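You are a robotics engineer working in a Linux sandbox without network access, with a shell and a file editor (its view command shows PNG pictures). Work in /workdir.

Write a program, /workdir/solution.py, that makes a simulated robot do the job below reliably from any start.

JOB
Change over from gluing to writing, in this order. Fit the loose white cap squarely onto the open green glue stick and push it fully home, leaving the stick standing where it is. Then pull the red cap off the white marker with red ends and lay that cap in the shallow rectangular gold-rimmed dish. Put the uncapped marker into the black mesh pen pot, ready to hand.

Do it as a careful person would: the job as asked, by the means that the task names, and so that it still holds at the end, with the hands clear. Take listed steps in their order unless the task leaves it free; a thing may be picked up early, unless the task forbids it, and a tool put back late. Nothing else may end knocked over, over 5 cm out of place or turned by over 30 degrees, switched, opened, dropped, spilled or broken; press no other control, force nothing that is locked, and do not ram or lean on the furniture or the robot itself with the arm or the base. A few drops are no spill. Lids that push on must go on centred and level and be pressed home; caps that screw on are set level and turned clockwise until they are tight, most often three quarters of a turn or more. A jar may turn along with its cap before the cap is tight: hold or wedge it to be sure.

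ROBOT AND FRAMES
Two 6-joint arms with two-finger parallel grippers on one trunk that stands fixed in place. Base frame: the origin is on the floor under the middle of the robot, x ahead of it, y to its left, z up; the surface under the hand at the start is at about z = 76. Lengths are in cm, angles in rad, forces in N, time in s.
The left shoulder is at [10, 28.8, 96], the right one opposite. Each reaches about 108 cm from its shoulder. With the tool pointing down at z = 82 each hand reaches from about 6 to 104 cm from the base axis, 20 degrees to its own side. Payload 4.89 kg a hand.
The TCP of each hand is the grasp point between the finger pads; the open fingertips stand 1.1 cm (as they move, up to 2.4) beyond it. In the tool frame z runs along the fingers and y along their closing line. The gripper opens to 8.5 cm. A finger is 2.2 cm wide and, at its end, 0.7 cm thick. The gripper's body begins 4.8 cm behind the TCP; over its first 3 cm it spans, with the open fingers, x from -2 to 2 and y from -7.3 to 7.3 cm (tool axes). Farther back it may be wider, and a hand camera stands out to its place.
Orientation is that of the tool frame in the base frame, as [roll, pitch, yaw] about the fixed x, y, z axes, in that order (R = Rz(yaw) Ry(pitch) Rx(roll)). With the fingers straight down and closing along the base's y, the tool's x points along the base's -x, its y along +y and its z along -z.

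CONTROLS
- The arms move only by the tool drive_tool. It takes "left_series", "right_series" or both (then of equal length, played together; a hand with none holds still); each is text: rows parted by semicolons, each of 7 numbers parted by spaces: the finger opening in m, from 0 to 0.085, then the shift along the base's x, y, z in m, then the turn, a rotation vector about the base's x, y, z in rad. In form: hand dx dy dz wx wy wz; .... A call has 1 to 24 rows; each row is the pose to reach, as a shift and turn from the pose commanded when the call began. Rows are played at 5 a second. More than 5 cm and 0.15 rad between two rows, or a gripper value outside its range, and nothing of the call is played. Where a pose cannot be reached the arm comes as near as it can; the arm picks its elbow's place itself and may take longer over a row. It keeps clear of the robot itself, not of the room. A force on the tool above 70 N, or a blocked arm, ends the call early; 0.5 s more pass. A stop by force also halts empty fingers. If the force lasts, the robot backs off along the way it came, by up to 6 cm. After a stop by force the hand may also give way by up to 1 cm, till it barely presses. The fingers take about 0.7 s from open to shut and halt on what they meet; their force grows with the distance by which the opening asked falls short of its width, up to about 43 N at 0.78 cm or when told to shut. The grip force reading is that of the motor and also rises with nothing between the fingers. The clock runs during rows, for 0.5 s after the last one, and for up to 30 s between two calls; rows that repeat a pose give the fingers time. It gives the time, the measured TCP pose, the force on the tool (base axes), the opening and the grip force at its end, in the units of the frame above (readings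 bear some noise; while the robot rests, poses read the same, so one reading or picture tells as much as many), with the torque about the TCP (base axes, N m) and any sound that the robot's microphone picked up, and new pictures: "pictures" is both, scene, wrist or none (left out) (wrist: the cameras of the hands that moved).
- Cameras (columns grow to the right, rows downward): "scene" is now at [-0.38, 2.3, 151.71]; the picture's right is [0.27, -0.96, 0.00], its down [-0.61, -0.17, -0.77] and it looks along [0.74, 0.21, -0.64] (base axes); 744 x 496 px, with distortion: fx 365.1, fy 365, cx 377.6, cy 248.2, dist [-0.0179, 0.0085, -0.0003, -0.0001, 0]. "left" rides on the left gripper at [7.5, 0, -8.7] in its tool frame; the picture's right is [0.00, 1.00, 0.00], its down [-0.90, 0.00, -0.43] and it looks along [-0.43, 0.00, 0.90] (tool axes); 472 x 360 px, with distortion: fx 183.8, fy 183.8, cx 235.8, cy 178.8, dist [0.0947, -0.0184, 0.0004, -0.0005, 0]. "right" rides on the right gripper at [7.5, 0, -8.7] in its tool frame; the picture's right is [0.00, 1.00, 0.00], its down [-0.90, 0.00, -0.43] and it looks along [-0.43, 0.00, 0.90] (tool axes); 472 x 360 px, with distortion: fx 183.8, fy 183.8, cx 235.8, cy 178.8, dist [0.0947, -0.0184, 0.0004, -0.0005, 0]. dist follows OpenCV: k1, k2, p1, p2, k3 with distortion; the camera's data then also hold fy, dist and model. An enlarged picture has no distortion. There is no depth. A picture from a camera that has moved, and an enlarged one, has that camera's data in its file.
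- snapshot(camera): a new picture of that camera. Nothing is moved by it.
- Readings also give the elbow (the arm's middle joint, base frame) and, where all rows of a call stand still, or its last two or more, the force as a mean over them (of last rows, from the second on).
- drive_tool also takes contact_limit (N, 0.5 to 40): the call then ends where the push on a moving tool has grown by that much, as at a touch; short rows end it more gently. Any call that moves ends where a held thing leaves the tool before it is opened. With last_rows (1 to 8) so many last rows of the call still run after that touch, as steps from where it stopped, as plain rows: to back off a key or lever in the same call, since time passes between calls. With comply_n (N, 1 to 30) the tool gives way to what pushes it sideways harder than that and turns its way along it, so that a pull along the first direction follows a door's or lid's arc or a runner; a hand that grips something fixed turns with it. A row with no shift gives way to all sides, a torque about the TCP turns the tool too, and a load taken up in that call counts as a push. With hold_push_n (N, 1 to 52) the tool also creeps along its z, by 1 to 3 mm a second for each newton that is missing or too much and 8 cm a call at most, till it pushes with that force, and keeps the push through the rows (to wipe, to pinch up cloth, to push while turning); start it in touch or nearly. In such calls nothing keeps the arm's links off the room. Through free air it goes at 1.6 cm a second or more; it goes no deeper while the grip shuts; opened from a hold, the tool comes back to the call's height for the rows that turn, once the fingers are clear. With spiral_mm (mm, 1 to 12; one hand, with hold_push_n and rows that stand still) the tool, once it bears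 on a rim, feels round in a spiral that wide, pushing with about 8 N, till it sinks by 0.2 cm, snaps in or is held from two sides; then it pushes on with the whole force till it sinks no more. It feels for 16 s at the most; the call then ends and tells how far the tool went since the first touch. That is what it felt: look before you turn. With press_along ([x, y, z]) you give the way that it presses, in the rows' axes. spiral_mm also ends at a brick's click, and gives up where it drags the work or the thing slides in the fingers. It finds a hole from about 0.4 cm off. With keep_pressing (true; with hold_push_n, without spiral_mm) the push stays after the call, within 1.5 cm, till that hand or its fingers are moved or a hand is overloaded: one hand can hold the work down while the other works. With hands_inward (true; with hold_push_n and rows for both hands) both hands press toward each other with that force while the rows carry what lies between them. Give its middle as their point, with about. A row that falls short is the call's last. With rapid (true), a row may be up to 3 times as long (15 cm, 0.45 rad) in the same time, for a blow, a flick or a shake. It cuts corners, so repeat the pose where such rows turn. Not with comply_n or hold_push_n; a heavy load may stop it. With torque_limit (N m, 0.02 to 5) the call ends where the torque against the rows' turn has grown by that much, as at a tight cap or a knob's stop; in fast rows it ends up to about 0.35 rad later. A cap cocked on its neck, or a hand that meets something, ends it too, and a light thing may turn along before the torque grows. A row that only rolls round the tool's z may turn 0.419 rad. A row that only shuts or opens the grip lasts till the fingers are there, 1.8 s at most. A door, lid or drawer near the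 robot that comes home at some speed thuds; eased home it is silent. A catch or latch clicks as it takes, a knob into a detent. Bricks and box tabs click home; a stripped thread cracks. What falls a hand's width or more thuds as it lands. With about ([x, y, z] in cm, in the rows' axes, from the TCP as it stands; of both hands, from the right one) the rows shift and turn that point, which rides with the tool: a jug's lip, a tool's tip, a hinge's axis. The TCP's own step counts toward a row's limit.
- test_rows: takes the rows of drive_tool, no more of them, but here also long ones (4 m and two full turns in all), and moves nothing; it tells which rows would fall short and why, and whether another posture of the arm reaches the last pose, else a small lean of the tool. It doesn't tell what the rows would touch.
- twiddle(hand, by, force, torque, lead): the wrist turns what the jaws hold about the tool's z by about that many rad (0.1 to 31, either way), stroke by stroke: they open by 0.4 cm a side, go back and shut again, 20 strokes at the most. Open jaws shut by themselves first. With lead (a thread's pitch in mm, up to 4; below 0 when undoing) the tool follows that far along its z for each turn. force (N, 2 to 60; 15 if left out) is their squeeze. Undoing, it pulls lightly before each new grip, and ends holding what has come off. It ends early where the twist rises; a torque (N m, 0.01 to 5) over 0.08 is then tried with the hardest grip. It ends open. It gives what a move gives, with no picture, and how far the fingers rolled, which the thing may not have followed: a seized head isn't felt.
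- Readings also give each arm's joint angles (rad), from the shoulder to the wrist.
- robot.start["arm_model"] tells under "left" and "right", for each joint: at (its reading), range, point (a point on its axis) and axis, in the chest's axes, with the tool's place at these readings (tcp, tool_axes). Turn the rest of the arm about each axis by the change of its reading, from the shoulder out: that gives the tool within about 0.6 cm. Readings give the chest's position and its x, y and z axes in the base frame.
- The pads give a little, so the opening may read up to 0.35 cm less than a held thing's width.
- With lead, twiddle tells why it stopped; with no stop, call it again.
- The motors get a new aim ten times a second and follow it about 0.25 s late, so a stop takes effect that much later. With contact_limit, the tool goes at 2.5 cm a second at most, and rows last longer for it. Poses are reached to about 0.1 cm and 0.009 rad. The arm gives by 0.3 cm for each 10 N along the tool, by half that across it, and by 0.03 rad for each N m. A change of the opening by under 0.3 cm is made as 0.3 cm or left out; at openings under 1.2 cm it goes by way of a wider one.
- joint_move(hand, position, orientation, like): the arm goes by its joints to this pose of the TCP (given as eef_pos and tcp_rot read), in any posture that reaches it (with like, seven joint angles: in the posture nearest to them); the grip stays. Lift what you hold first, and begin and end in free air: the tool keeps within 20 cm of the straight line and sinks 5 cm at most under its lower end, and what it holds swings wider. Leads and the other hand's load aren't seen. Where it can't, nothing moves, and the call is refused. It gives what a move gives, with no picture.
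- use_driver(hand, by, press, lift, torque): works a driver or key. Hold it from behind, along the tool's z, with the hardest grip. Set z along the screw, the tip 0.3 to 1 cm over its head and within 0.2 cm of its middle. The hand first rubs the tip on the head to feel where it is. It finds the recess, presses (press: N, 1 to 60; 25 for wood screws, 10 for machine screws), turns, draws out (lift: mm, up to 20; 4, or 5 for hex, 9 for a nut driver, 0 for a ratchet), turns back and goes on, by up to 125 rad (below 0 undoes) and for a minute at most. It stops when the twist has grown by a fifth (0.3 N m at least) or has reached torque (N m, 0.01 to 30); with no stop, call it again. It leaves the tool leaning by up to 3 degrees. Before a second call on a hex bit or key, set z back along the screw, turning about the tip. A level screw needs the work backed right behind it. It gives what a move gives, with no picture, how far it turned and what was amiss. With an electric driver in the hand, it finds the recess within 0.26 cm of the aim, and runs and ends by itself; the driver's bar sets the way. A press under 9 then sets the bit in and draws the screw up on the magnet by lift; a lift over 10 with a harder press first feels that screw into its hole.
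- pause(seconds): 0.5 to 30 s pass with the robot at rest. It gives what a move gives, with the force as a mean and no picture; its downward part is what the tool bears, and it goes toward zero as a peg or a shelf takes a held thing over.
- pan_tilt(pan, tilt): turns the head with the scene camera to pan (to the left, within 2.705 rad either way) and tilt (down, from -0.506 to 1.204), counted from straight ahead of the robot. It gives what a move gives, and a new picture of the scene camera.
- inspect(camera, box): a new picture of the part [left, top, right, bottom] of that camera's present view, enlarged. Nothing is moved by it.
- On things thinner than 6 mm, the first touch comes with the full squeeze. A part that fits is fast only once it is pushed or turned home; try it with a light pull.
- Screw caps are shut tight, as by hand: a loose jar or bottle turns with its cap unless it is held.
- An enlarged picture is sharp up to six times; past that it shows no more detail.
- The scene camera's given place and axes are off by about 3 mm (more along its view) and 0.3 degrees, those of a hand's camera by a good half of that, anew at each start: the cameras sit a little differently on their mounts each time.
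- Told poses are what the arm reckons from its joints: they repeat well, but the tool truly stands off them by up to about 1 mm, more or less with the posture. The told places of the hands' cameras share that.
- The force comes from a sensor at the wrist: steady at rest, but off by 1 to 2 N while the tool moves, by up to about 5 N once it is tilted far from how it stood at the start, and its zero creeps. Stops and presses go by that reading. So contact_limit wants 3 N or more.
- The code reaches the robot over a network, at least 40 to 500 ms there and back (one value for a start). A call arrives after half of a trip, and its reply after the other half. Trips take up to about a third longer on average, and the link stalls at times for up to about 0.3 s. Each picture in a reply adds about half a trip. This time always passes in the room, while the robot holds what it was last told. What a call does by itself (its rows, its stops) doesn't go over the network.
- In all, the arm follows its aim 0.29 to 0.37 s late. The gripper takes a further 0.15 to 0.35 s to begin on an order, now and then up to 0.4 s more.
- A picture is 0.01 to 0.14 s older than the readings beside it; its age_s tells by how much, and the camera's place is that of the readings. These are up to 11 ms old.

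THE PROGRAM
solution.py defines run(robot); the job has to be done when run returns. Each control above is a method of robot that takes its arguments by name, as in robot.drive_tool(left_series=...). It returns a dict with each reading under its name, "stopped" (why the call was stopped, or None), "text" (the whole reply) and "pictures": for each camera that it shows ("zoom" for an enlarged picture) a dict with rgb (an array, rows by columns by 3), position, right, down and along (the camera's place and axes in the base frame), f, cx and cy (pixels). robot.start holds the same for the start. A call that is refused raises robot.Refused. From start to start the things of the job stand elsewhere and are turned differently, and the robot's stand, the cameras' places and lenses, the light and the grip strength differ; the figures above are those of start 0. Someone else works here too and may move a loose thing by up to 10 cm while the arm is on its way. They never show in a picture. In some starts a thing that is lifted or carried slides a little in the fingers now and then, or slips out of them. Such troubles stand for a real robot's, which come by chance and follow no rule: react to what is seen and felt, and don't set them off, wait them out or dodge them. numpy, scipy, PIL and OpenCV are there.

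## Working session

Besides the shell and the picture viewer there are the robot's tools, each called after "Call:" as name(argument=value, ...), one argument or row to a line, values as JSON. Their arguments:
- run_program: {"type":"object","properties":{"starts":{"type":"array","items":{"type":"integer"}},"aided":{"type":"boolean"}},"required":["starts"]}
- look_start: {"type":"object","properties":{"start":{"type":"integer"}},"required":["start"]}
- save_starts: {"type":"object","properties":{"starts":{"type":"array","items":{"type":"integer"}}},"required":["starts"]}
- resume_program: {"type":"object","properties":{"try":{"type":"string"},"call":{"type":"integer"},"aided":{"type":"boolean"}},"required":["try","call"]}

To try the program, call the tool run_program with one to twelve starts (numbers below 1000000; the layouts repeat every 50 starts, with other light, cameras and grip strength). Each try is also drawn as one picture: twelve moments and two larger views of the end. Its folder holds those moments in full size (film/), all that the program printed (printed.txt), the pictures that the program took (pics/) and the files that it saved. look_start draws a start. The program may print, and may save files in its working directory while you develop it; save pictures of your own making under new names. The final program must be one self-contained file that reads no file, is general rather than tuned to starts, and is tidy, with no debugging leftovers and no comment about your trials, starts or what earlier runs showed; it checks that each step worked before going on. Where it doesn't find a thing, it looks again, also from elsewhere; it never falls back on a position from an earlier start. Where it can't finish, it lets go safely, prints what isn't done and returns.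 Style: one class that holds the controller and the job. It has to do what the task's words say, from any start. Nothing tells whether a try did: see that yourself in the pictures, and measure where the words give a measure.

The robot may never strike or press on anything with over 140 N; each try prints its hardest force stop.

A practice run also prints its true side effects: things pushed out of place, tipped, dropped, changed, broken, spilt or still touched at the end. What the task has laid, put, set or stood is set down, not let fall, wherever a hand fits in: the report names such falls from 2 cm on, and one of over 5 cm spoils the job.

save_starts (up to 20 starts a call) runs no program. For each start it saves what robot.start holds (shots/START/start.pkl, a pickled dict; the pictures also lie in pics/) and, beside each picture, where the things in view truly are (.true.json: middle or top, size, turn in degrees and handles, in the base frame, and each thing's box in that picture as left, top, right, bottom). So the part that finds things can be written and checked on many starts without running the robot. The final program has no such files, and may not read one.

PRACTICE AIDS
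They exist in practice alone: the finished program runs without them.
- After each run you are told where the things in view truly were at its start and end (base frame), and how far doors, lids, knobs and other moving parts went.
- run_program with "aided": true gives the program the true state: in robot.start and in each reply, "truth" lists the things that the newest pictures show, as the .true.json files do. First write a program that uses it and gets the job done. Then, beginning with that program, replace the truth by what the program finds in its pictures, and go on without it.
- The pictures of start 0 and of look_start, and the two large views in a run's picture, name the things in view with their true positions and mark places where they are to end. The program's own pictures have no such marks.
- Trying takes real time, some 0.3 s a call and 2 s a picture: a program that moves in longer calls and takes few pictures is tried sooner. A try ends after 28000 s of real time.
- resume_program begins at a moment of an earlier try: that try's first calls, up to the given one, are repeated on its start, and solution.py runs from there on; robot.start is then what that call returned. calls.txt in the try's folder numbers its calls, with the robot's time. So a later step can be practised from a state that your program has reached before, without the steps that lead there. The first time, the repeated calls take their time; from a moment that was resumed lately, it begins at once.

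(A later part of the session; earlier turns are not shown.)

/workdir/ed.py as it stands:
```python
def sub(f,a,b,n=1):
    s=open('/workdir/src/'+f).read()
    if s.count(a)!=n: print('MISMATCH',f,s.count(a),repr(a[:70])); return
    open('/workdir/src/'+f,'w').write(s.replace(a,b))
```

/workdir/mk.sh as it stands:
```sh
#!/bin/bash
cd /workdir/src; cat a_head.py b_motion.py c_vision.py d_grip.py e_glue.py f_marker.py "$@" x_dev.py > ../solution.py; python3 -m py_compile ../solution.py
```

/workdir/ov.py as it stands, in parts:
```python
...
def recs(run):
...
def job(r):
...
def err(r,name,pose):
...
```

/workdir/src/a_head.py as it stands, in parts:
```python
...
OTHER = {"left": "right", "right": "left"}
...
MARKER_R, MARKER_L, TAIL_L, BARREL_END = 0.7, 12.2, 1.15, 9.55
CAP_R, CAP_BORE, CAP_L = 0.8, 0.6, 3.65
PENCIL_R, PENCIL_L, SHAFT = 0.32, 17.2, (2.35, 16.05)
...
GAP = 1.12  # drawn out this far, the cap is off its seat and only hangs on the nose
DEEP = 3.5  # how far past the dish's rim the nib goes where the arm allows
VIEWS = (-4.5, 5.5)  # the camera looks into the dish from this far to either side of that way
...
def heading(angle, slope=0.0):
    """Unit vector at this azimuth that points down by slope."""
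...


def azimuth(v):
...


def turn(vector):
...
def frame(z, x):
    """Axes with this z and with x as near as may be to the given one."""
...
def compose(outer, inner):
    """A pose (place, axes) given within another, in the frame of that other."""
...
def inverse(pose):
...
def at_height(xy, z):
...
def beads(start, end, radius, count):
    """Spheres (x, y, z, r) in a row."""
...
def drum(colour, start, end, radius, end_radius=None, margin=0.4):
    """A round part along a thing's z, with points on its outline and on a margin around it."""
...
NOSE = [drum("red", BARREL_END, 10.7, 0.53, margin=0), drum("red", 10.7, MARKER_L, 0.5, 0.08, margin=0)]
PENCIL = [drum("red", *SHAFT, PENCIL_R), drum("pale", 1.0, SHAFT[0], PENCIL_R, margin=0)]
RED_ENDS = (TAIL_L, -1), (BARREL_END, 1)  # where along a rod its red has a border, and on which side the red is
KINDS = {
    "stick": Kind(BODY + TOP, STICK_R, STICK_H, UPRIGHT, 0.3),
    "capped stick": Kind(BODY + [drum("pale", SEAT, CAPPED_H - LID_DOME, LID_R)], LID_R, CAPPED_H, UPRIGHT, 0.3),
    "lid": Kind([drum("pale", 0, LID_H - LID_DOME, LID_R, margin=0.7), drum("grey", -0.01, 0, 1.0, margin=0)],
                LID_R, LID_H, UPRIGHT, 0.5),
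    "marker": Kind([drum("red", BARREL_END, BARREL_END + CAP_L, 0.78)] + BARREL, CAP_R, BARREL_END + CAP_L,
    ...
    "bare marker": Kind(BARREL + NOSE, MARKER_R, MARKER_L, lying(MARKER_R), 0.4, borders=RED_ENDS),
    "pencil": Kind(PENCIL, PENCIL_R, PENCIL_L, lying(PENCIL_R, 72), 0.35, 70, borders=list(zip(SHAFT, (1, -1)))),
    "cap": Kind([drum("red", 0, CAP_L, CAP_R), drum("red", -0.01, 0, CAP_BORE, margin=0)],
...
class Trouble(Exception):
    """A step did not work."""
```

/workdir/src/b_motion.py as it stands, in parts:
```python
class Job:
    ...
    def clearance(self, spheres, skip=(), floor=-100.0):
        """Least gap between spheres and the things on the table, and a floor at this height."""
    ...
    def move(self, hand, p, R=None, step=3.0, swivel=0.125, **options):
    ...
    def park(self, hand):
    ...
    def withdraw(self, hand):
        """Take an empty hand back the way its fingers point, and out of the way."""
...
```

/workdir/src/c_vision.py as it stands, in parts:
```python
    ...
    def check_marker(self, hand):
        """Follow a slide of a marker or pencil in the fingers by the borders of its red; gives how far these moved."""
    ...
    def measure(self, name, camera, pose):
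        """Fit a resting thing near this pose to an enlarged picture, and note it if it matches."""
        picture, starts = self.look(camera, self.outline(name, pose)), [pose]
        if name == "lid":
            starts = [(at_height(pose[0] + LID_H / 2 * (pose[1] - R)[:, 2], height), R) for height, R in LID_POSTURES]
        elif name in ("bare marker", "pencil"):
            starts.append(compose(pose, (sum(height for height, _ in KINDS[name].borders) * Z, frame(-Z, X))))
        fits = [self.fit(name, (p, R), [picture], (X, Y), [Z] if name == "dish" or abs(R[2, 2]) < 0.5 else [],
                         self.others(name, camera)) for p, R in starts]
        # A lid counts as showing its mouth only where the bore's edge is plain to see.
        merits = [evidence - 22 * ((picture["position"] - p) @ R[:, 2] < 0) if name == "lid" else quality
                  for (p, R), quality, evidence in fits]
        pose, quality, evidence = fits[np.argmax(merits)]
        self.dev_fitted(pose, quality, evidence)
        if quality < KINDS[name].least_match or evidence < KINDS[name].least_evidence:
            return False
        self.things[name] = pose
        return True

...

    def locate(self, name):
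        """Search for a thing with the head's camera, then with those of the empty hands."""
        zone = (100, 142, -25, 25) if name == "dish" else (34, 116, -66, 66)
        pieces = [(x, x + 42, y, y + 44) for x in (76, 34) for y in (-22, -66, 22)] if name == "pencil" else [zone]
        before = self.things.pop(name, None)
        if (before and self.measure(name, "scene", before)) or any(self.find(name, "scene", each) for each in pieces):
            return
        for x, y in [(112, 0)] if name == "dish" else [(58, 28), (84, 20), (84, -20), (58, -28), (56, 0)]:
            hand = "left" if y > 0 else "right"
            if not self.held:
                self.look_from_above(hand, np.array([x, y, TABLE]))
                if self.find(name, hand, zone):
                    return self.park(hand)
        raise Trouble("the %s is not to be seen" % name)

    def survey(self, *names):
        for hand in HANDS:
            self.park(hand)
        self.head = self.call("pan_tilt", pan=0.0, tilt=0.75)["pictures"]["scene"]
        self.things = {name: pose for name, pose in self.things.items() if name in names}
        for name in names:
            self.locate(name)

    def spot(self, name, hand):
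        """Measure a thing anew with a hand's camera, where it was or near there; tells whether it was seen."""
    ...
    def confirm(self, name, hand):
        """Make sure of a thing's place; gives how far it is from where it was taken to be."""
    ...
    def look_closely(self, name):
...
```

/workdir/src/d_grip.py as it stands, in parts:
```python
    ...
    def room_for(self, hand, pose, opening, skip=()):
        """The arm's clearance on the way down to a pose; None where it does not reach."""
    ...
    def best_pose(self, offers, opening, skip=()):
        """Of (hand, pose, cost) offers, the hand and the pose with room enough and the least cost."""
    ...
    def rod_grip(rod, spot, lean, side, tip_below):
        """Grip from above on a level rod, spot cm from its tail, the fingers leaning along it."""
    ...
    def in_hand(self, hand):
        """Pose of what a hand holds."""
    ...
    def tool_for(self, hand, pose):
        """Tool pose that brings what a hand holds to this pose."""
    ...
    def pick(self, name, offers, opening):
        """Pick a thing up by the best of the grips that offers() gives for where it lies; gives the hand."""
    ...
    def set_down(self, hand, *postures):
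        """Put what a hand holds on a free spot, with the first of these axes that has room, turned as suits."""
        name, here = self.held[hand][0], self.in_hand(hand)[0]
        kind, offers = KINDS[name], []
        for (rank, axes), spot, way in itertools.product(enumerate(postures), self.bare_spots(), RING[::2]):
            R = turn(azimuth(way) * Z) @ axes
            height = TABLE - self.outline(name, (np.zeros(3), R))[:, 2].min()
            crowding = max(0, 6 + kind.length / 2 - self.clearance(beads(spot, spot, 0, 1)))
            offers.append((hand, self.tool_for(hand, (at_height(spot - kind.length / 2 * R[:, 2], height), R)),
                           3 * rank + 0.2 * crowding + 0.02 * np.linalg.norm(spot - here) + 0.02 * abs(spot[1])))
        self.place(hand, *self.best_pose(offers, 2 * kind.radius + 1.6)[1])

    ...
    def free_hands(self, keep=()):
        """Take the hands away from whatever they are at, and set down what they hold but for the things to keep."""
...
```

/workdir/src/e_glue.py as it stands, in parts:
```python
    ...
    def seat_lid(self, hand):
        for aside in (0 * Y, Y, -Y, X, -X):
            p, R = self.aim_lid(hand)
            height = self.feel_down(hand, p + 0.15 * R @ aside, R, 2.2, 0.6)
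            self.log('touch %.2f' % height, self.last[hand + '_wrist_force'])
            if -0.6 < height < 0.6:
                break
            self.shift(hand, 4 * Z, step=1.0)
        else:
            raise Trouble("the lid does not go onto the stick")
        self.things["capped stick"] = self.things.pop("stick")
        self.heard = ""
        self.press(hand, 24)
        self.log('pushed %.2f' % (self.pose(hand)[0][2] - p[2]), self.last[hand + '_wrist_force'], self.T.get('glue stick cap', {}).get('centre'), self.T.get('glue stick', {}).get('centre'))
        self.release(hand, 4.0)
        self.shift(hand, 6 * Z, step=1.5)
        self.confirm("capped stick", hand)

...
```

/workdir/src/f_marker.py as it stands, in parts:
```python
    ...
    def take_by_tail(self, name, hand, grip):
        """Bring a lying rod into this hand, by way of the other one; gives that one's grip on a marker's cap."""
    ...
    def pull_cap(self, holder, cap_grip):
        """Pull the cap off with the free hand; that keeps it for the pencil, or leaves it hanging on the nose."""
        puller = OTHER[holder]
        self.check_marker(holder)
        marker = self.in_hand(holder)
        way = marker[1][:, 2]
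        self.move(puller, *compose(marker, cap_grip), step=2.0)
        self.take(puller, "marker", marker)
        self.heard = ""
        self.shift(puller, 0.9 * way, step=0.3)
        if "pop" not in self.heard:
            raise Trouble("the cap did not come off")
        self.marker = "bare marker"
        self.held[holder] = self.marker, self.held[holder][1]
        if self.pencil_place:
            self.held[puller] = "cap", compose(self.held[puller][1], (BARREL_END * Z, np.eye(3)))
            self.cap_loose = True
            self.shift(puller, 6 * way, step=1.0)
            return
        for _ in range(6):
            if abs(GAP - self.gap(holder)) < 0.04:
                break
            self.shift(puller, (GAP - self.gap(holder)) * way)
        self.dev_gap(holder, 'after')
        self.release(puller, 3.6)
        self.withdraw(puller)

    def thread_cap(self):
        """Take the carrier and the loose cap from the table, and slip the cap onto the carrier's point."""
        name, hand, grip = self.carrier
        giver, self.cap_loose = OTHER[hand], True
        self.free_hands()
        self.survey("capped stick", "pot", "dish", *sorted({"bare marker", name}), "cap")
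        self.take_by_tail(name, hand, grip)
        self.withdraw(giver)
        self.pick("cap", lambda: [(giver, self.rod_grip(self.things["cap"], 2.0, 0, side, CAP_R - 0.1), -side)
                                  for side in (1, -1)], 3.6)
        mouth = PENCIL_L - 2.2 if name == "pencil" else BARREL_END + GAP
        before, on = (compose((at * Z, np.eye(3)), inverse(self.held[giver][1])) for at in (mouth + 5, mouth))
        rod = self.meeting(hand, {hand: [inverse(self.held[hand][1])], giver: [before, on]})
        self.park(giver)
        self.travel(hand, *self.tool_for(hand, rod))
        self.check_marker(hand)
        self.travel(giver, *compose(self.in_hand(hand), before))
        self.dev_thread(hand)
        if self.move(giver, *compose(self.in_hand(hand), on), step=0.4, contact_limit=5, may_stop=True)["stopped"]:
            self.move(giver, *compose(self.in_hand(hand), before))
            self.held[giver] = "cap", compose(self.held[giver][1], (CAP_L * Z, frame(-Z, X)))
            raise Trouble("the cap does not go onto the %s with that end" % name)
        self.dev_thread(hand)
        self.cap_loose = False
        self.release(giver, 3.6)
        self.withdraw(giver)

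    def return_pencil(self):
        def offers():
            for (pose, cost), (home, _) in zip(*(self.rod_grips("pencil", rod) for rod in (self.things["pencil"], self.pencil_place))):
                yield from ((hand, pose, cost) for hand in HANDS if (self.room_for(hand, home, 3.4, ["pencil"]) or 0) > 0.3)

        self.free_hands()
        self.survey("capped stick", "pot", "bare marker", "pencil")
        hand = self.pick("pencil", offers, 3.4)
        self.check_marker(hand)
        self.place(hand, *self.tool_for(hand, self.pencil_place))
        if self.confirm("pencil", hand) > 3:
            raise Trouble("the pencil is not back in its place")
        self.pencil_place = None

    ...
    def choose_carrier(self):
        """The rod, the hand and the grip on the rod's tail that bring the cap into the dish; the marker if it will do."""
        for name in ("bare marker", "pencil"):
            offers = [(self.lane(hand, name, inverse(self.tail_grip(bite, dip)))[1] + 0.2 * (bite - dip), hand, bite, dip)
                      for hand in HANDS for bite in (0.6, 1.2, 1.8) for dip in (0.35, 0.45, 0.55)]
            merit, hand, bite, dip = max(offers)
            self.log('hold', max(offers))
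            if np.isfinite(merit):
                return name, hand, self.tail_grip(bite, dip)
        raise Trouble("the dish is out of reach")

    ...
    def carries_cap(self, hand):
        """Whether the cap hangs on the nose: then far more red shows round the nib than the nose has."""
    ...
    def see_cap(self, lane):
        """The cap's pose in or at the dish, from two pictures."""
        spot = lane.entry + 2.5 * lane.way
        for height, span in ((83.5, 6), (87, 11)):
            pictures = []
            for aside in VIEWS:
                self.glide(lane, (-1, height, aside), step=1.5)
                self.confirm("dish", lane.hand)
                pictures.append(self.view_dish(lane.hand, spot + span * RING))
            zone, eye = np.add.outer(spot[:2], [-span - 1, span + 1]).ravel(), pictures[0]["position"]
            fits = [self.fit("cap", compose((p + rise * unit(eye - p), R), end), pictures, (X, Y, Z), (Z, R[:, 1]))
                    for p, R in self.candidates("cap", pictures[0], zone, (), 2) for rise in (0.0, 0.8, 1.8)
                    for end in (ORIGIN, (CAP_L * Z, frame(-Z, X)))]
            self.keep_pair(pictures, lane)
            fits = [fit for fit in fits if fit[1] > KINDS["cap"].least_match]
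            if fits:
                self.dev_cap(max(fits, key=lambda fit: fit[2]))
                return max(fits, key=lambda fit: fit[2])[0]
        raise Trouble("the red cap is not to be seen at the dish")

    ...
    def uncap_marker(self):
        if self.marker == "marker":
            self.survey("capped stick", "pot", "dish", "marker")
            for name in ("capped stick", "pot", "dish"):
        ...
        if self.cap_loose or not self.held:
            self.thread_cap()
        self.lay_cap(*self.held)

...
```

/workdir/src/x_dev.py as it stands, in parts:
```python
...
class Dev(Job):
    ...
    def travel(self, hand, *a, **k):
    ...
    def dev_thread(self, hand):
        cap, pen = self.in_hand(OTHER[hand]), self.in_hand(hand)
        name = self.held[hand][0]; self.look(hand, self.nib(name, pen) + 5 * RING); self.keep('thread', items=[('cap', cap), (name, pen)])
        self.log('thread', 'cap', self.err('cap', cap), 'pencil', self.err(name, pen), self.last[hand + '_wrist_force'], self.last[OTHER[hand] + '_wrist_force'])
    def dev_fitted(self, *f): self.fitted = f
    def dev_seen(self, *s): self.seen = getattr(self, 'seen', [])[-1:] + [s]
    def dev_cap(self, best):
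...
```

View /workdir/v/m.png

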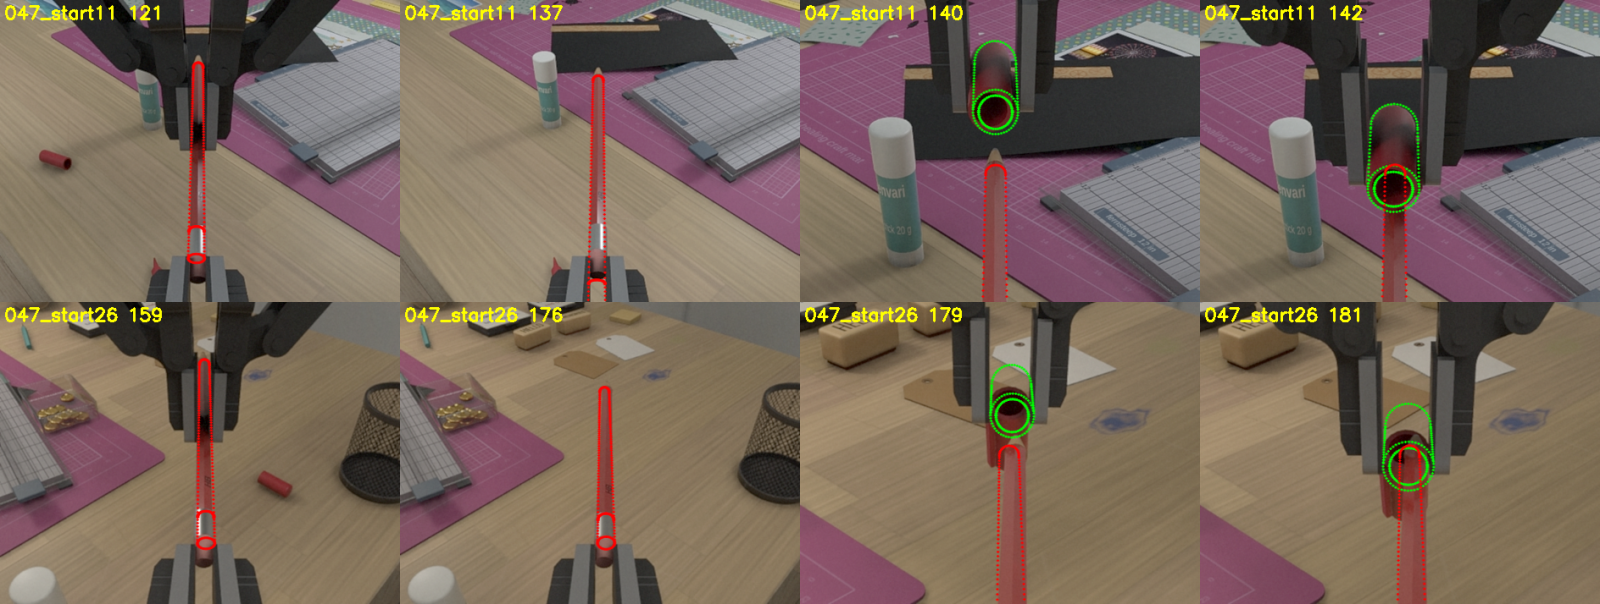

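```bash
cd /workdir && python3 - <<'P'
from ed import sub
import re
sub('a_head.py','borders=list(zip(SHAFT, (1, -1)))),','borders=[(SHAFT[1], -1)]),')
sub('a_head.py','''DEEP = 3.5 ''','''THREADED = {"bare marker": MARKER_L - BARREL_END - GAP, "pencil": 2.8}  # how far a carrier's point goes into the cap
DEEP = 3.5 ''')
sub('c_vision.py','''            starts.append(compose(pose, (sum(height for height, _ in KINDS[name].borders) * Z, frame(-Z, X))))
''','''            starts.append(compose(pose, (sum(KINDS[name].parts[name != "pencil"].heights) * Z, frame(-Z, X))))
''')
sub('c_vision.py','''        merits = [evidence - 22 * ((picture["position"] - p) @ R[:, 2] < 0) if name == "lid" else quality
                  for (p, R), quality, evidence in fits]
''','''        merits = [evidence - 22 * ((picture["position"] - p) @ R[:, 2] < 0) if name == "lid" else evidence + 300 * quality
                  for (p, R), quality, evidence in fits]
''')
sub('c_vision.py','''    def locate(self, name):
        """Search for a thing with the head's camera, then with those of the empty hands."""
''','''    def locate(self, name):
        """Search for a thing with the head's camera, then with those of the empty hands; tells whether it was seen."""
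''')
sub('c_vision.py','''for each in pieces):
            return
''','''for each in pieces):
            return True
''')
sub('c_vision.py','''                    return self.park(hand)
        raise Trouble("the %s is not to be seen" % name)
''','''                    self.park(hand)
                    return True
        return False
''')
sub('c_vision.py','''        for name in names:
            self.locate(name)
''','''        for name in names:
            if not self.locate(name):
                raise Trouble("the %s is not to be seen" % name)
''')
sub('d_grip.py','''            crowding = max(0, 6 + kind.length / 2 - self.clearance(beads(spot, spot, 0, 1)))
            offers.append((hand, self.tool_for(hand, (at_height(spot - kind.length / 2 * R[:, 2], height), R)),
                           3 * rank + 0.2 * crowding + 0.02 * np.linalg.norm(spot - here) + 0.02 * abs(spot[1])))
''','''            pose = at_height(spot - kind.length / 2 * R[:, 2], height), R
            crowding = max(0, 6 + kind.length / 2 - self.clearance(beads(spot, spot, 0, 1)))
            cost = 3 * rank + 0.2 * crowding + 0.02 * np.linalg.norm(spot - here) + 0.02 * abs(spot[1])
            if name != "cap" or self.can_scoop(pose):
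                offers.append((hand, self.tool_for(hand, pose), cost))
''')
s=open('src/f_marker.py').read()
a=s.index('    def thread_cap(self):'); b=s.index('    def return_pencil(self):')
s=s[:a]+'''    # ---- a cap that lies on the table ----

    def scoop_offers(self, cap):
        """Tool poses, well ahead of the trunk, that have the carrier's point inside of a cap that lies so."""
        name, hand, grip = self.carrier
        if hand in self.held and self.held[hand][0] == name:
            grip = inverse(self.held[hand][1])
        for slope, roll in itertools.product((0.2, 0.3), (0, -0.2, 0.2)):
            way = heading(azimuth(cap[1][:, 2]), slope)
            tail = cap[0] + THREADED[name] * cap[1][:, 2] - KINDS[name].length * way
            if tail[0] > 50:
                yield hand, compose((tail, turn(roll * way) @ frame(way, Z)), grip), slope + abs(roll)

    def can_scoop(self, cap):
        return any((self.room_for(hand, (p - 6 * cap[1][:, 2], R), 1.4, ["cap"]) or 0) > 1
                   and (self.room_for(hand, (p, R), 1.4, ["cap"]) or 0) > 1
                   for hand, (p, R), _ in self.scoop_offers(cap))

    def scoop_cap(self, hand):
        """Slide the held carrier's point into the lying cap and lift that."""
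        def aim():
            p, R = self.best_pose(self.scoop_offers(self.things["cap"]), 1.4, ["cap"])[1]
            return p, R, self.things["cap"][1][:, 2]

        for higher in (0, 0.3, -0.3):
            for _ in range(3):
                p, R, ahead = aim()
                self.travel(hand, p - 6 * ahead + 6 * Z, R)
                self.move(hand, p - 6 * ahead + 1.2 * Z, step=1.5)
                if max(self.check_marker(hand), self.confirm("cap", hand)) < 1:
                    break
            p, R, ahead = aim()
            self.move(hand, p - 4 * ahead + (higher + 0.2) * Z, R, step=0.7)
            self.dev_thread(hand)
            self.move(hand, p + higher * Z, step=0.4)
            self.dev_thread(hand)
            self.move(hand, p + 6 * Z, turn(np.cross(self.in_hand(hand)[1][:, 2], ahead)) @ R, step=0.8, swivel=0.04)
            if self.carries_cap(hand):
                del self.things["cap"]
                return
        self.things["cap"] = compose(self.things["cap"], (CAP_L * Z, frame(-Z, X)))
        raise Trouble("the cap does not go onto the point with that end")

    def fetch_cap(self):
        """Take the carrier from the table, and with it the cap if that lies there."""
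        name, hand, grip = self.carrier
        self.free_hands()
        cap = self.things.get("cap")
        self.survey("capped stick", "pot", "dish", *sorted({"bare marker", name}))
        if cap:
            self.things["cap"] = cap
        self.cap_loose = self.locate("cap")
        if self.cap_loose and not self.can_scoop(self.things["cap"]):
            self.pick("cap", lambda: [(each, self.rod_grip(self.things["cap"], CAP_L / 2, lean, side, CAP_R - 0.1), abs(lean))
                                      for each in HANDS for lean in (0, -0.5, 0.5) for side in (1, -1)], 3.6)
            self.free_hands()
        self.take_by_tail(name, hand, grip)
        self.withdraw(OTHER[hand])
        if self.cap_loose:
            self.scoop_cap(hand)
            self.cap_loose = False

'''+s[b:]
open('src/f_marker.py','w').write(s)
sub('f_marker.py','''        for name in ("bare marker", "pencil"):
            offers =''','''        for name, bites in ("bare marker", (0.6, 1.2, 1.8)), ("pencil", (1.2, 1.8)):
            offers =''')
sub('f_marker.py','for bite in (0.6, 1.2, 1.8) for dip','for bite in bites for dip')
sub('f_marker.py','''        raise Trouble("the red cap is not to be seen at the dish")''','''        self.cap_loose = True
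        raise Trouble("the red cap is not to be seen at the dish")''')
sub('f_marker.py','''                self.locate(name)
                self.look_closely(name)
''','''                self.survey("capped stick", "pot", "dish", "marker", name)
                self.look_closely(name)
''')
sub('f_marker.py','self.thread_cap()','self.fetch_cap()')
sub('x_dev.py','''        cap, pen = self.in_hand(OTHER[hand]), self.in_hand(hand)''','''        cap, pen = self.things['cap'], self.in_hand(hand)''')
sub('x_dev.py',''', self.last[hand + '_wrist_force'], self.last[OTHER[hand] + '_wrist_force'])''',''', self.last[hand + '_wrist_force'])''')
sub('x_dev.py','''    def dev_seen(self, *s): self.seen = getattr(self, 'seen', [])[-1:] + [s]''','''    def dev_seen(self, *s): self.seen = getattr(self, 'seen', [s])[-1:] + [s]''')
P
./mk.sh g_run.py
```

```text
(no output)
```

```bash
cd /workdir && python3 - <<'P'
from ed import sub
sub('c_vision.py','''            starts.append(compose(pose, (sum(KINDS[name].parts[name != "pencil"].heights) * Z, frame(-Z, X))))
''','''            shaft = max((part.heights for part in KINDS[name].parts), key=np.ptp)
            starts.append(compose(pose, (sum(shaft) * Z, frame(-Z, X))))
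''')
P
./mk.sh g_run.py; cat > t49.py <<'P'
from ov import *
for run in ('047_start11','047_start26'):
  for r in recs(run):
    if r['tag']=='measure' and r['name']=='pencil':
        j,pic=job(r); j.look=lambda *a: pic; f=j.fit; out=[]
        def fit(*a,**k):
            x=f(*a,**k); out.append('%4.0f q%.2f s%.0f'%(np.degrees(azimuth(x[0][1][:,2])),x[1],x[2])); return x
        j.fit=fit; j.measure('pencil',r['cam'],r['pose']); print(run,r['n'],r['cam'],out)
P
python3 t49.py
```

```text
047_start11 44 scene ['  -2 q0.66 s121', ' 178 q0.44 s112']
047_start11 49 right ['  -2 q0.81 s91', ' 178 q0.83 s79']
047_start11 90 scene [' 178 q0.52 s73', '  -2 q0.66 s119']
047_start11 95 right ['  -2 q0.88 s117', ' 178 q0.73 s108']
047_start11 109 left ['  -1 q0.95 s131', ' 178 q0.60 s66']
047_start26 43 scene ['  -2 q0.71 s121', ' 178 q0.55 s105']
047_start26 48 right ['  -1 q0.77 s88', ' 178 q0.80 s77']
047_start26 79 scene ['  -2 q0.69 s121', ' 178 q0.58 s74']
047_start26 84 right ['  -1 q0.77 s89', ' 178 q0.81 s78']
047_start26 132 scene [' 178 q0.56 s73', '  -2 q0.69 s121']
047_start26 136 right ['  -2 q0.85 s110', ' 178 q0.69 s104']
047_start26 147 right ['  30 q0.90 s121', '-150 q0.67 s104']
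```

```bash
cd /workdir && python3 - <<'P'
from ed import sub
sub('a_head.py','drum("pale", 1.0, SHAFT[0], PENCIL_R, margin=0)]','drum("pale", 1.0, SHAFT[0], PENCIL_R, margin=0),\n          drum("red", 0.1, 1.0, PENCIL_R, margin=0)]')
sub('c_vision.py','evidence + 300 * quality','evidence + 150 * quality')
P
cat > t49.py <<'P'
from ov import *
import glob,os
for run in [os.path.basename(d) for d in sorted(glob.glob('runs/04[127]*'))]:
  for r in recs(run):
    if r['tag']=='measure' and r['name'] in ('pencil','bare marker'):
        j,pic=job(r); j.look=lambda *a: pic; f=j.fit; out=[]
        def fit(*a,**k):
            x=f(*a,**k); out.append('%4.0f q%.2f s%.0f'%(np.degrees(azimuth(x[0][1][:,2])),x[1],x[2])); return x
        j.fit=fit; j.measure(r['name'],r['cam'],r['pose']); print(run,r['n'],r['name'],r['cam'],out, err(r,r['name'],j.fitted[0]))
P
python3 t49.py; ./mk.sh g_run.py
```

```text
041_start21 115 bare marker scene ['  93 q-0.13 s-32', ' -87 q-0.20 s-23'] [26.32 30.95  0.  ]
041_start21 116 bare marker scene ['  93 q-0.19 s-30', ' -83 q-0.13 s-19'] [25.35 25.69  0.  ]
041_start21 117 bare marker scene ['  90 q-0.19 s-30', ' -90 q-0.27 s-43'] [25.75 35.61  0.  ]
041_start21 118 bare marker scene ['  90 q-0.16 s-53', ' -90 q-0.12 s-50'] [ 29.36 -39.94   0.  ]
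041_start21 121 bare marker left [' 123 q0.21 s11', ' -55 q0.16 s9'] [14.56 83.53  0.  ]
041_start21 122 bare marker left [' -56 q0.18 s2', ' 124 q0.17 s3'] [22.65 83.63  0.  ]
041_start21 123 bare marker left ['-106 q0.30 s-2', '  76 q0.14 s-10'] [16.86 29.45  0.  ]
041_start21 124 bare marker left [' -23 q0.13 s-1', ' 157 q0.08 s3'] [19.91 85.62  0.  ]
041_start21 127 bare marker left [' -11 q0.25 s15', ' 170 q0.14 s5'] [29.94 20.21  0.  ]
041_start21 128 bare marker left [' -12 q0.27 s30', ' 168 q0.21 s29'] [ 9.33 24.39  0.  ]
041_start21 129 bare marker left [' -33 q0.06 s-8', ' 148 q0.07 s-19'] [27.28 21.03  0.  ]
041_start21 130 bare marker left ['-160 q-0.01 s-13', '  15 q-0.04 s-18'] [21.98 27.35  0.  ]
041_start21 134 bare marker right [' 169 q0.32 s2', '  -9 q0.25 s-5'] [12.8  43.83  0.  ]
041_start21 135 bare marker right [' -12 q0.26 s49', ' 168 q0.17 s58'] [10.86 25.52  0.  ]
041_start21 136 bare marker right [' 171 q0.14 s18', ' -14 q0.12 s20'] [33.49 20.09  0.  ]
041_start21 137 bare marker right [' -11 q0.36 s16', ' 168 q0.29 s12'] [16.45 43.09  0.  ]
041_start21 140 bare marker right [' -53 q0.77 s131', ' 127 q0.62 s107'] [-0.02 -0.14  0.  ]
041_start21 144 bare marker left [' -53 q0.83 s119', ' 127 q0.71 s89'] [-0.02 -0.09  0.  ]
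047_start11 44 pencil scene ['  -2 q0.70 s148', ' 178 q0.38 s126'] None
047_start11 49 pencil right ['  -2 q0.80 s108', ' 178 q0.82 s79'] [ 0.04  0.17 -0.08]
047_start11 89 bare marker scene ['  60 q0.85 s127', '-120 q0.71 s98'] [-0.02 -0.28  0.  ]
047_start11 90 pencil scene [' 178 q0.45 s60', '  -2 q0.68 s147'] None
047_start11 95 pencil right ['  -2 q0.85 s134', ' 178 q0.66 s103'] [ 0.02  0.17 -0.08]
047_start11 109 pencil left ['  -1 q0.93 s150', ' 178 q0.59 s66'] [ 0.08 -0.16 -0.08]
047_start26 43 pencil scene ['  -2 q0.73 s151', ' 178 q0.43 s98'] None
047_start26 48 pencil right ['  -2 q0.78 s107', ' 178 q0.79 s77'] [-0.04  0.11 -0.08]
047_start26 79 pencil scene ['  -2 q0.73 s151', ' 178 q0.44 s101'] None
047_start26 84 pencil right ['  -2 q0.77 s107', ' 178 q0.81 s78'] None
047_start26 131 bare marker scene [' -60 q0.86 s133', ' 120 q0.72 s96'] [0.15 0.27 0.  ]
047_start26 132 pencil scene [' 178 q0.48 s61', '  -2 q0.73 s151'] None
047_start26 136 pencil right ['  -2 q0.83 s126', ' 178 q0.66 s100'] [-0.1   0.1  -0.08]
047_start26 147 pencil right ['  30 q0.90 s146', '-150 q0.66 s104'] [-0.13  0.06 -0.08]
```

Call:
run_program(
  starts=[11,26],
  aided=true,
)

```text
start 11: the program ran to its end; ended at 1056 s after 505 calls; force stops 0; side effects: pencil was pushed out of place; picture: runs/048_start11/film.png
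truly, at the start (base frame, cm): glue stick middle [74.7, 22.6, 80.1], turned 98.0 degrees; red marker middle [70.1, 9.1, 76.8], turned 0.0 degrees; gold-rimmed dish middle [130.4, -4.9, 77.1], turned -88.0 degrees; pen pot middle [82.4, -26.3, 80.9], turned 125.0 degrees; glue stick cap middle [72.0, 27.0, 77.3], turned -90.0 degrees; red marker cap middle [70.2, 14.4, 76.8], turned 0.0 degrees
truly, at the end (base frame, cm): glue stick middle [74.8, 22.6, 80.1], turned 98.0 degrees; red marker middle [60.3, 7.1, 76.7], turned -29.0 degrees; gold-rimmed dish middle [130.4, -4.9, 77.1], turned -88.0 degrees; pen pot middle [81.8, -26.0, 80.9], turned 130.0 degrees
truly, parts that move: swing-out ruler turns from 0 (shut) to 90 (open) degrees: 0 at the start, 0 to 0 on the way, -0 at the end; trimmer rail turns from 0 (shut) to 100 (open) degrees: -0 at the start, -0 to -0 on the way, -0 at the end; width stop slides from 0 (shut) to 90 (open) mm: 0 at the start, 0 to 0 on the way, 0 at the end; blue ink pad lid turns from 0 (shut) to 150 (open) degrees: -0 at the start, -0 to -0 on the way, -0 at the end
Trouble: the red cap is not to be seen at the dish
Trouble: the pencil slipped out of the fingers
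Trouble: there is no room for a hand
Trouble: the red cap is not to be seen at the dish
Trouble: there is no room for a hand
Trouble: there is no room for a hand
Trouble: there is no room for a hand
Trouble: there is no room for a hand
Not done: lay the marker's red cap in the dish; put the uncapped marker into the pen pot

start 26: the program ran to its end; ended at 308 s after 196 calls; force stops 0; side effects: none; picture: runs/048_start26/film.png
truly, at the start (base frame, cm): glue stick middle [66.0, 9.7, 80.1], turned -79.0 degrees; red marker middle [70.1, 9.1, 76.8], turned 0.0 degrees; gold-rimmed dish middle [130.2, 1.9, 77.1], turned 91.0 degrees; pen pot middle [58.8, -25.2, 80.9], turned 169.0 degrees; glue stick cap middle [72.0, 27.0, 77.3], turned -90.0 degrees; red marker cap middle [70.2, 14.4, 76.8], turned 0.0 degrees
truly, at the end (base frame, cm): glue stick middle [66.0, 9.7, 80.1], turned -81.0 degrees; red marker middle [57.8, 0.0, 76.7], turned 30.0 degrees; gold-rimmed dish middle [130.2, 1.9, 77.1], turned 91.0 degrees; pen pot middle [58.8, -25.2, 80.9], turned 169.0 degrees
truly, parts that move: swing-out ruler turns from 0 (shut) to 90 (open) degrees: 0 at the start, 0 to 0 on the way, 0 at the end; trimmer rail turns from 0 (shut) to 100 (open) degrees: -0 at the start, -0 to -0 on the way, -0 at the end; width stop slides from 0 (shut) to 90 (open) mm: 0 at the start, 0 to 0 on the way, 0 at the end
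Trouble: the marker slipped out of the fingers
Trouble: the cap slipped out of the fingers
Trouble: there is no room for a hand
Trouble: there is no room for a hand
Trouble: there is no room for a hand
Trouble: there is no room for a hand
Trouble: there is no room for a hand
Trouble: there is no room for a hand
Not done: lay the marker's red cap in the dish; put the uncapped marker into the pen pot
```

```bash
cd /workdir && awk '$1>=60' runs/048_start11/log.txt | grep -vE "measure.*scene|measure dish|REJECT" | head -70 | cut -c1-165; echo; awk '$1>=90' runs/048_start26/log.txt | grep -vE "measure (pot|dish|capped|pencil|bare)" | head -20 | cut -c1-165
```

```text
 61  141 take left marker w 1.4 F 42.1 [ 0.08  0.05 -0.05] tilt 89
 63  143 hold left marker moved 0.00 q 1.00 (-0.10 -0.05) [-6.53 -0.    1.68] ang 90.1 err [-0.01  0.09  0.02] tilt 89
 63  143 meeting [56. -6. 93.] [ 0.7   0.72 -0.  ]
 65  146 hold left marker moved 0.00 q 0.95 (-0.05 -0.05) [-6.53 -0.    1.68] ang 90.1 err [ 0.1   0.12 -0.06] tilt 89
 69  158 take right marker w 1.4 F 41.9 [ 0.04  0.1  -0.04] tilt 89
 70  158 hold right marker moved 0.00 q 1.00 (-0.10 0.10) [ 0.07 -0.    1.29] ang 25.8 err [ 0.04  0.1  -0.04] tilt 89
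 72  160 hold right marker moved 0.00 q 0.97 (-0.10 0.10) [ 0.07 -0.    1.29] ang 25.8 err [-0.05  0.09 -0.05] tilt 89
 74  164 take left marker w 1.85 F 42.3 [ 0.01  0.13 -0.05] tilt 89
 75  166      heard: pop
 89  211     stopped in row 10 (left hand): the force on the tool changed by as much as was asked; the 
102  234 measure pencil right q 0.89 s 134 z [ 1.   -0.03  0.  ]  [ 0.06  0.17 -0.08] tilt 0
105  245 take right pencil w 0.73 F 41.2 [ 0.05  0.14 -0.08] tilt 2
109  257     stopped in row 10 (right hand): the force on the tool changed by as much as was asked; the
116  277 measure pencil left q 0.84 s 144 z [ 1.   -0.01  0.  ]  [ 0.09 -0.14 -0.08] tilt 0
119  287 take left pencil w 0.77 F 42.2 [ 0.09 -0.07 -0.08] tilt 0
121  290 hold left pencil moved 0.00 q 0.97 (0.10 0.10) [-8.46 -0.    2.16] ang 90.3 err [ 0.11 -0.05 -0.01] tilt 0
121  290 meeting [56. -6. 93.] [ 0.7   0.72 -0.  ]
123  293 hold left pencil moved 0.00 q 0.80 (0.10 0.15) [-8.46 -0.    2.16] ang 90.3 err [ 0.08  0.13 -0.01] tilt 0
127  304 take right pencil w 0.77 F 42.0 [ 0.09  0.1  -0.03] tilt 1
128  304 hold right pencil moved 0.00 q 0.80 (0.15 0.00) [ 0.09 -0.    1.28] ang 26.1 err [ 0.09  0.1  -0.03] tilt 1
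135  323 hold right pencil moved 1.00 q 1.00 (0.00 1.00) [0.08 0.   1.25] ang 22.1 err [-0.07  0.07 -0.11] tilt 15
136  323 measure cap right q 0.76 s 125 z [-0.51  0.86  0.  ]  [0.01 0.04 0.  ] tilt 90
139  328 hold right pencil moved 0.00 q 0.97 (1.00 0.00) [0.08 0.   1.25] ang 22.1 err [-0.03  0.11 -0.07] tilt 12
140  328 measure cap right q 0.77 s 125 z [-0.51  0.86  0.  ]  [0.02 0.06 0.  ] tilt 90
142  331 thread cap [0.02 0.06 0.  ] tilt 90 pencil [-0.09  0.09 -0.15] tilt 11 [0.6, -1.6, -0.5]
144  335 thread cap [ 1.12 -1.84  0.  ] tilt 90 pencil [-0.01  0.07 -0.14] tilt 11 [1.4, -1.6, -1.1]
146  339 nose 0.77
149  343 hold right pencil moved 0.45 q 0.97 (0.00 0.45) [0.07 0.   1.23] ang 20.4 err [ 0.    0.08 -0.09] tilt 14
150  343 measure cap right q 0.87 s 125 z [-0.64  0.77  0.  ]  [-0.02  0.14  0.  ] tilt 90
153  348 hold right pencil moved 0.00 q 0.80 (0.45 0.00) [0.07 0.   1.23] ang 20.4 err [-0.04  0.04 -0.12] tilt 12
154  348 measure cap right q 0.84 s 121 z [-0.64  0.77  0.  ]  [-0.02  0.15  0.  ] tilt 90
156  352 thread cap [-0.02  0.15  0.  ] tilt 90 pencil [-0.09  0.05 -0.13] tilt 12 [1.7, -2.3, -0.5]
158  356 thread cap [ 1.58 -1.95 -0.1 ] tilt 91 pencil [-0.03  0.07 -0.09] tilt 12 [1.0, -1.7, -0.5]
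160  359 nose 0.87
163  363 hold right pencil moved 0.00 q 0.80 (0.00 0.05) [0.07 0.   1.23] ang 20.4 err [-0.09  0.03 -0.12] tilt 12
164  363 measure cap right q 0.78 s 125 z [-0.61  0.79  0.  ]  [0.04 0.1  0.  ] tilt 90
167  369 hold right pencil moved 0.00 q 0.85 (0.05 -0.05) [0.07 0.   1.23] ang 20.4 err [ 0.02  0.12 -0.14] tilt 12
168  369 measure cap right q 0.75 s 125 z [-0.61  0.79  0.  ]  [0.01 0.1  0.  ] tilt 90
170  372 thread cap [0.01 0.1  0.  ] tilt 90 pencil [-0.05  0.08 -0.08] tilt 12 [1.9, -1.7, -0.9]
172  376 thread cap [ 0.31 -0.4   0.  ] tilt 90 pencil [-0.01  0.07 -0.13] tilt 12 [1.3, -1.1, 0.0]
174  379 nose 3.46
174  379 hover 94
177  390 nose 0.57
189  405 TROUBLE the red cap is not to be seen at the dish
210  454 measure pencil left q 0.84 s 155 z [0.86 0.51 0.  ]  [ 0.12 -0.15 -0.08] tilt 0
213  464 take left pencil w 0.77 F 42.0 [ 0.02  0.04 -0.08] tilt 1
215  467 hold left pencil moved 0.00 q 0.80 (-0.05 0.05) [-8.51 -0.    2.18] ang 90.2 err [ 0.08  0.05 -0.11] tilt 16
215  467 meeting [56. -6. 93.] [ 0.7   0.72 -0.  ]
217  470 hold left pencil moved 0.00 q 0.80 (0.05 0.10) [-8.51 -0.    2.18] ang 90.2 err [ 0.07  0.05 -0.1 ] tilt 16
221  482 take right pencil w 0.77 F 42.2 [ 0.07  0.04 -0.11] tilt 17
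222  482 hold right pencil moved 0.00 q 0.80 (0.10 -0.05) [ 0.08 -0.    1.33] ang 25.7 err [ 0.07  0.04 -0.11] tilt 17
228  500     stopped in row 6 (right hand): the held thing left the tool; the commanded pose is now the heard: thud
228  500 TROUBLE the pencil slipped out of the fingers
253  538 measure bare marker left q 0.88 s 110 z [0.49 0.87 0.  ]  [ 0.21 -0.    0.  ] tilt 90
254  538 measure pencil left q 0.57 s 139 z [0.4  0.92 0.  ]  [ 0.26 -0.04 -0.08] tilt 72
257  549 take left pencil w 0.63 F 41.2 [ 0.01  0.04 -0.08] tilt 100
259  552 hold left pencil moved 0.00 q 0.80 (-0.05 0.10) [-5.49  0.    2.09] ang 89.7 err [-0.03  0.03 -0.07] tilt 99
259  552 meeting [56. -6. 93.] [ 0.7   0.72 -0.  ]
261  554 hold left pencil moved 0.00 q 0.80 (0.10 0.05) [-5.49  0.    2.09] ang 89.7 err [ 0.02 -0.01 -0.08] tilt 100
265  566 take right pencil w 0.77 F 42.0 [-0.   -0.01 -0.1 ] tilt 100
266  566 hold right pencil moved 0.00 q 0.80 (0.05 -0.05) [-0.01  0.    1.25] ang 26.0 err [-0.   -0.01 -0.1 ] tilt 100
275  595 hold right pencil moved 0.00 q 0.97 (-0.05 -0.20) [-0.01  0.    1.25] ang 26.0 err [-0.17  0.06 -0.07] tilt 108
276  595 measure cap right q 0.59 s 65 z [ 0.92 -0.39  0.  ]  [ 0.39  0.06 -0.2 ] tilt 97
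278  598 thread cap [ 0.39  0.06 -0.2 ] tilt 97 pencil [-0.2   0.08 -0.09] tilt 108 [-1.1, 2.7, 0.4]
280  602 thread cap [-2.61  1.46 -0.2 ] tilt 90 pencil [-0.11  0.05 -0.06] tilt 108 [-0.6, 2.8, 0.2]
282  605 nose 0.91
285  610 hold right pencil moved 0.00 q 0.97 (-0.20 -0.20) [-0.01  0.    1.25] ang 26.0 err [-0.14  0.11 -0.09] tilt 108
286  610 measure cap right q 0.81 s 67 z [ 0.87 -0.49  0.  ]  [ 0.75 -0.1  -0.2 ] tilt 90
289  615 hold right pencil moved 0.00 q 0.90 (-0.20 0.15) [-0.01  0.    1.25] ang 26.0 err [-0.08  0.11  0.12] tilt 107
290  615 measure cap right q 0.74 s 62 z [ 0.87 -0.49  0.  ]  [ 0.53 -0.04 -0.2 ] tilt 90

 91  172 measure marker scene q 0.81 s 126 z [0.1 1.  0. ]  [ 0.15  0.17 -0.05] tilt 89
 99  187 measure marker right q 0.77 s 113 z [0.08 1.   0.  ]  [-0.01  0.11 -0.05] tilt 89
102  197 take right marker w 1.85 F 22.6 [ 0.03  0.11 -0.05] tilt 90
104  199 hold right marker moved 0.00 q 0.00 (-3.50 -0.10) [-12.03  -0.     1.79] ang 90.0 err [ 0.03  0.13 -0.02] tilt 90
104  199 meeting [56.  6. 93.] [ 0.7  -0.72 -0.  ]
107  208 hold right marker moved 0.00 q 0.00 (-3.50 -0.15) [-12.03  -0.     1.79] ang 90.0 err [ 0.17  0.04 -0.04] tilt 89
111  219 take left marker w 1.41 F 23.0 [ 0.15  0.02 -0.04] tilt 90
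112  219 hold left marker moved 0.00 q 1.00 (0.15 -0.10) [ 0.16 -0.    1.23] ang 19.9 err [ 0.15  0.02 -0.04] tilt 90
114  220 hold left marker moved 0.00 q 1.00 (0.15 -0.10) [ 0.16 -0.    1.23] ang 19.9 err [ 0.18  0.03 -0.05] tilt 89
116  224 take right marker w 1.8 F 22.9 [ 0.22  0.07 -0.05] tilt 90
117  226      heard: pop
118  228     stopped in row 8 (right hand): the held thing left the tool; the commanded pose is now the heard: thud
118  228 TROUBLE the cap slipped out of the fingers
139  262 measure cap scene q 0.67 s 117 z [0.91 0.42 0.  ]  notruth
139  262 TROUBLE there is no room for a hand
150  272 measure cap scene q 0.69 s 117 z [0.9  0.43 0.  ]  notruth
150  272 TROUBLE there is no room for a hand
161  280 measure cap scene q 0.69 s 117 z [0.9  0.43 0.  ]  notruth
161  280 TROUBLE there is no room for a hand
172  288 measure cap scene q 0.69 s 117 z [0.91 0.43 0.  ]  notruth
```

```bash
cd /workdir && awk '$1>=290' runs/048_start11/log.txt | grep -vE "measure (pot|dish|capped|pencil|bare)|REJECT|hold|take|meeting" | head -30 | cut -c1-165; python3 - <<'P'
from ov import *
for run in ('048_start11','048_start26'):
    for r in recs(run):
        if r['tag']=='measure' and r['name']=='cap' and r['cam']=='scene': print(run,r['n'],r['things'].get('cap',[0])[0])
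P
python3 ov.py 4 400 048_start11:142,144,170,172,174,177,278 048_start26:139
```

```text
290  615 measure cap right q 0.74 s 62 z [ 0.87 -0.49  0.  ]  [ 0.53 -0.04 -0.2 ] tilt 90
292  618 thread cap [ 0.53 -0.04 -0.2 ] tilt 90 pencil [-0.11  0.09  0.09] tilt 107 [-0.9, 2.9, 0.3]
294  622 thread cap [-1.97  1.66 -0.2 ] tilt 91 pencil [0.18 0.39 0.4 ] tilt 108 [-4.4, 4.1, 1.2]
296  625 nose 0.00
302  631 measure cap right q 0.90 s 43 z [-0.99  0.17  0.  ]  [ 0.69 -0.14 -0.2 ] tilt 90
302  631 TROUBLE there is no room for a hand
309  651     stopped in row 9 (right hand): the force on the tool changed by as much as was asked; the 
320  666 measure cap scene q 0.76 s 50 z [-0.99  0.16  0.  ]  notruth
322  677 measure cap left q 0.81 s 55 z [-0.98  0.17  0.  ]  [ 0.07  0.05 -0.2 ] tilt 90
331  706     stopped in row 11 (left hand): the force on the tool changed by as much as was asked; the 
359  777 measure cap right q 0.76 s 122 z [-0.01  1.    0.  ]  [0.05 0.02 0.  ] tilt 90
361  780 thread cap [0.05 0.02 0.  ] tilt 90 pencil [-0.06  0.27  0.04] tilt 99 [1.0, -1.0, -1.7]
363  784 thread cap [ 0.15 -0.28  0.  ] tilt 90 pencil [-0.07  0.44  0.17] tilt 99 [2.0, -0.6, -1.6]
365  787 nose 2.29
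365  787 hover 92
368  796 nose 0.49
380  811 TROUBLE the red cap is not to be seen at the dish
398  847 measure cap scene q 0.79 s 85 z [0.14 0.99 0.  ]  notruth
398  847 TROUBLE there is no room for a hand
409  860 measure cap scene q 0.80 s 78 z [0.04 1.   0.  ]  notruth
434  916 measure cap right q 0.68 s 40 z [-0.16 -0.99  0.  ]  notruth
434  916 TROUBLE there is no room for a hand
453  948 measure cap scene q 0.80 s 85 z [0.13 0.99 0.  ]  notruth
453  948 TROUBLE there is no room for a hand
464  961 measure cap scene q 0.81 s 78 z [0.04 1.   0.  ]  notruth
489 1019 measure cap right q 0.65 s 49 z [0.15 0.99 0.  ]  notruth
493 1026 measure cap right q 0.58 s 39 z [-0.09  1.    0.  ]  notruth
497 1031 measure cap right q 0.58 s 43 z [-0.4   0.92  0.  ]  notruth
497 1031 TROUBLE there is no room for a hand
505 1056 cpu 63
048_start11 99 [59.1  14.14 76.8 ]
048_start11 207 [76.94 15.18 76.8 ]
048_start11 250 [76.94 15.19 76.8 ]
048_start11 320 [85.99 11.04 76.8 ]
048_start11 398 [93.52  0.13 76.8 ]
048_start11 409 [93.39  0.13 76.8 ]
048_start11 451 0
048_start11 453 [93.52  0.13 76.8 ]
048_start11 464 [93.4   0.13 76.8 ]
048_start26 139 [ 55.35 -19.46  76.8 ]
048_start26 150 [ 55.35 -19.47  76.8 ]
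048_start26 161 [ 55.35 -19.47  76.8 ]
048_start26 172 [ 55.35 -19.47  76.8 ]
048_start26 183 [ 55.34 -19.47  76.8 ]
048_start26 194 [ 55.34 -19.47  76.8 ]
048_start26 139 cap None
```

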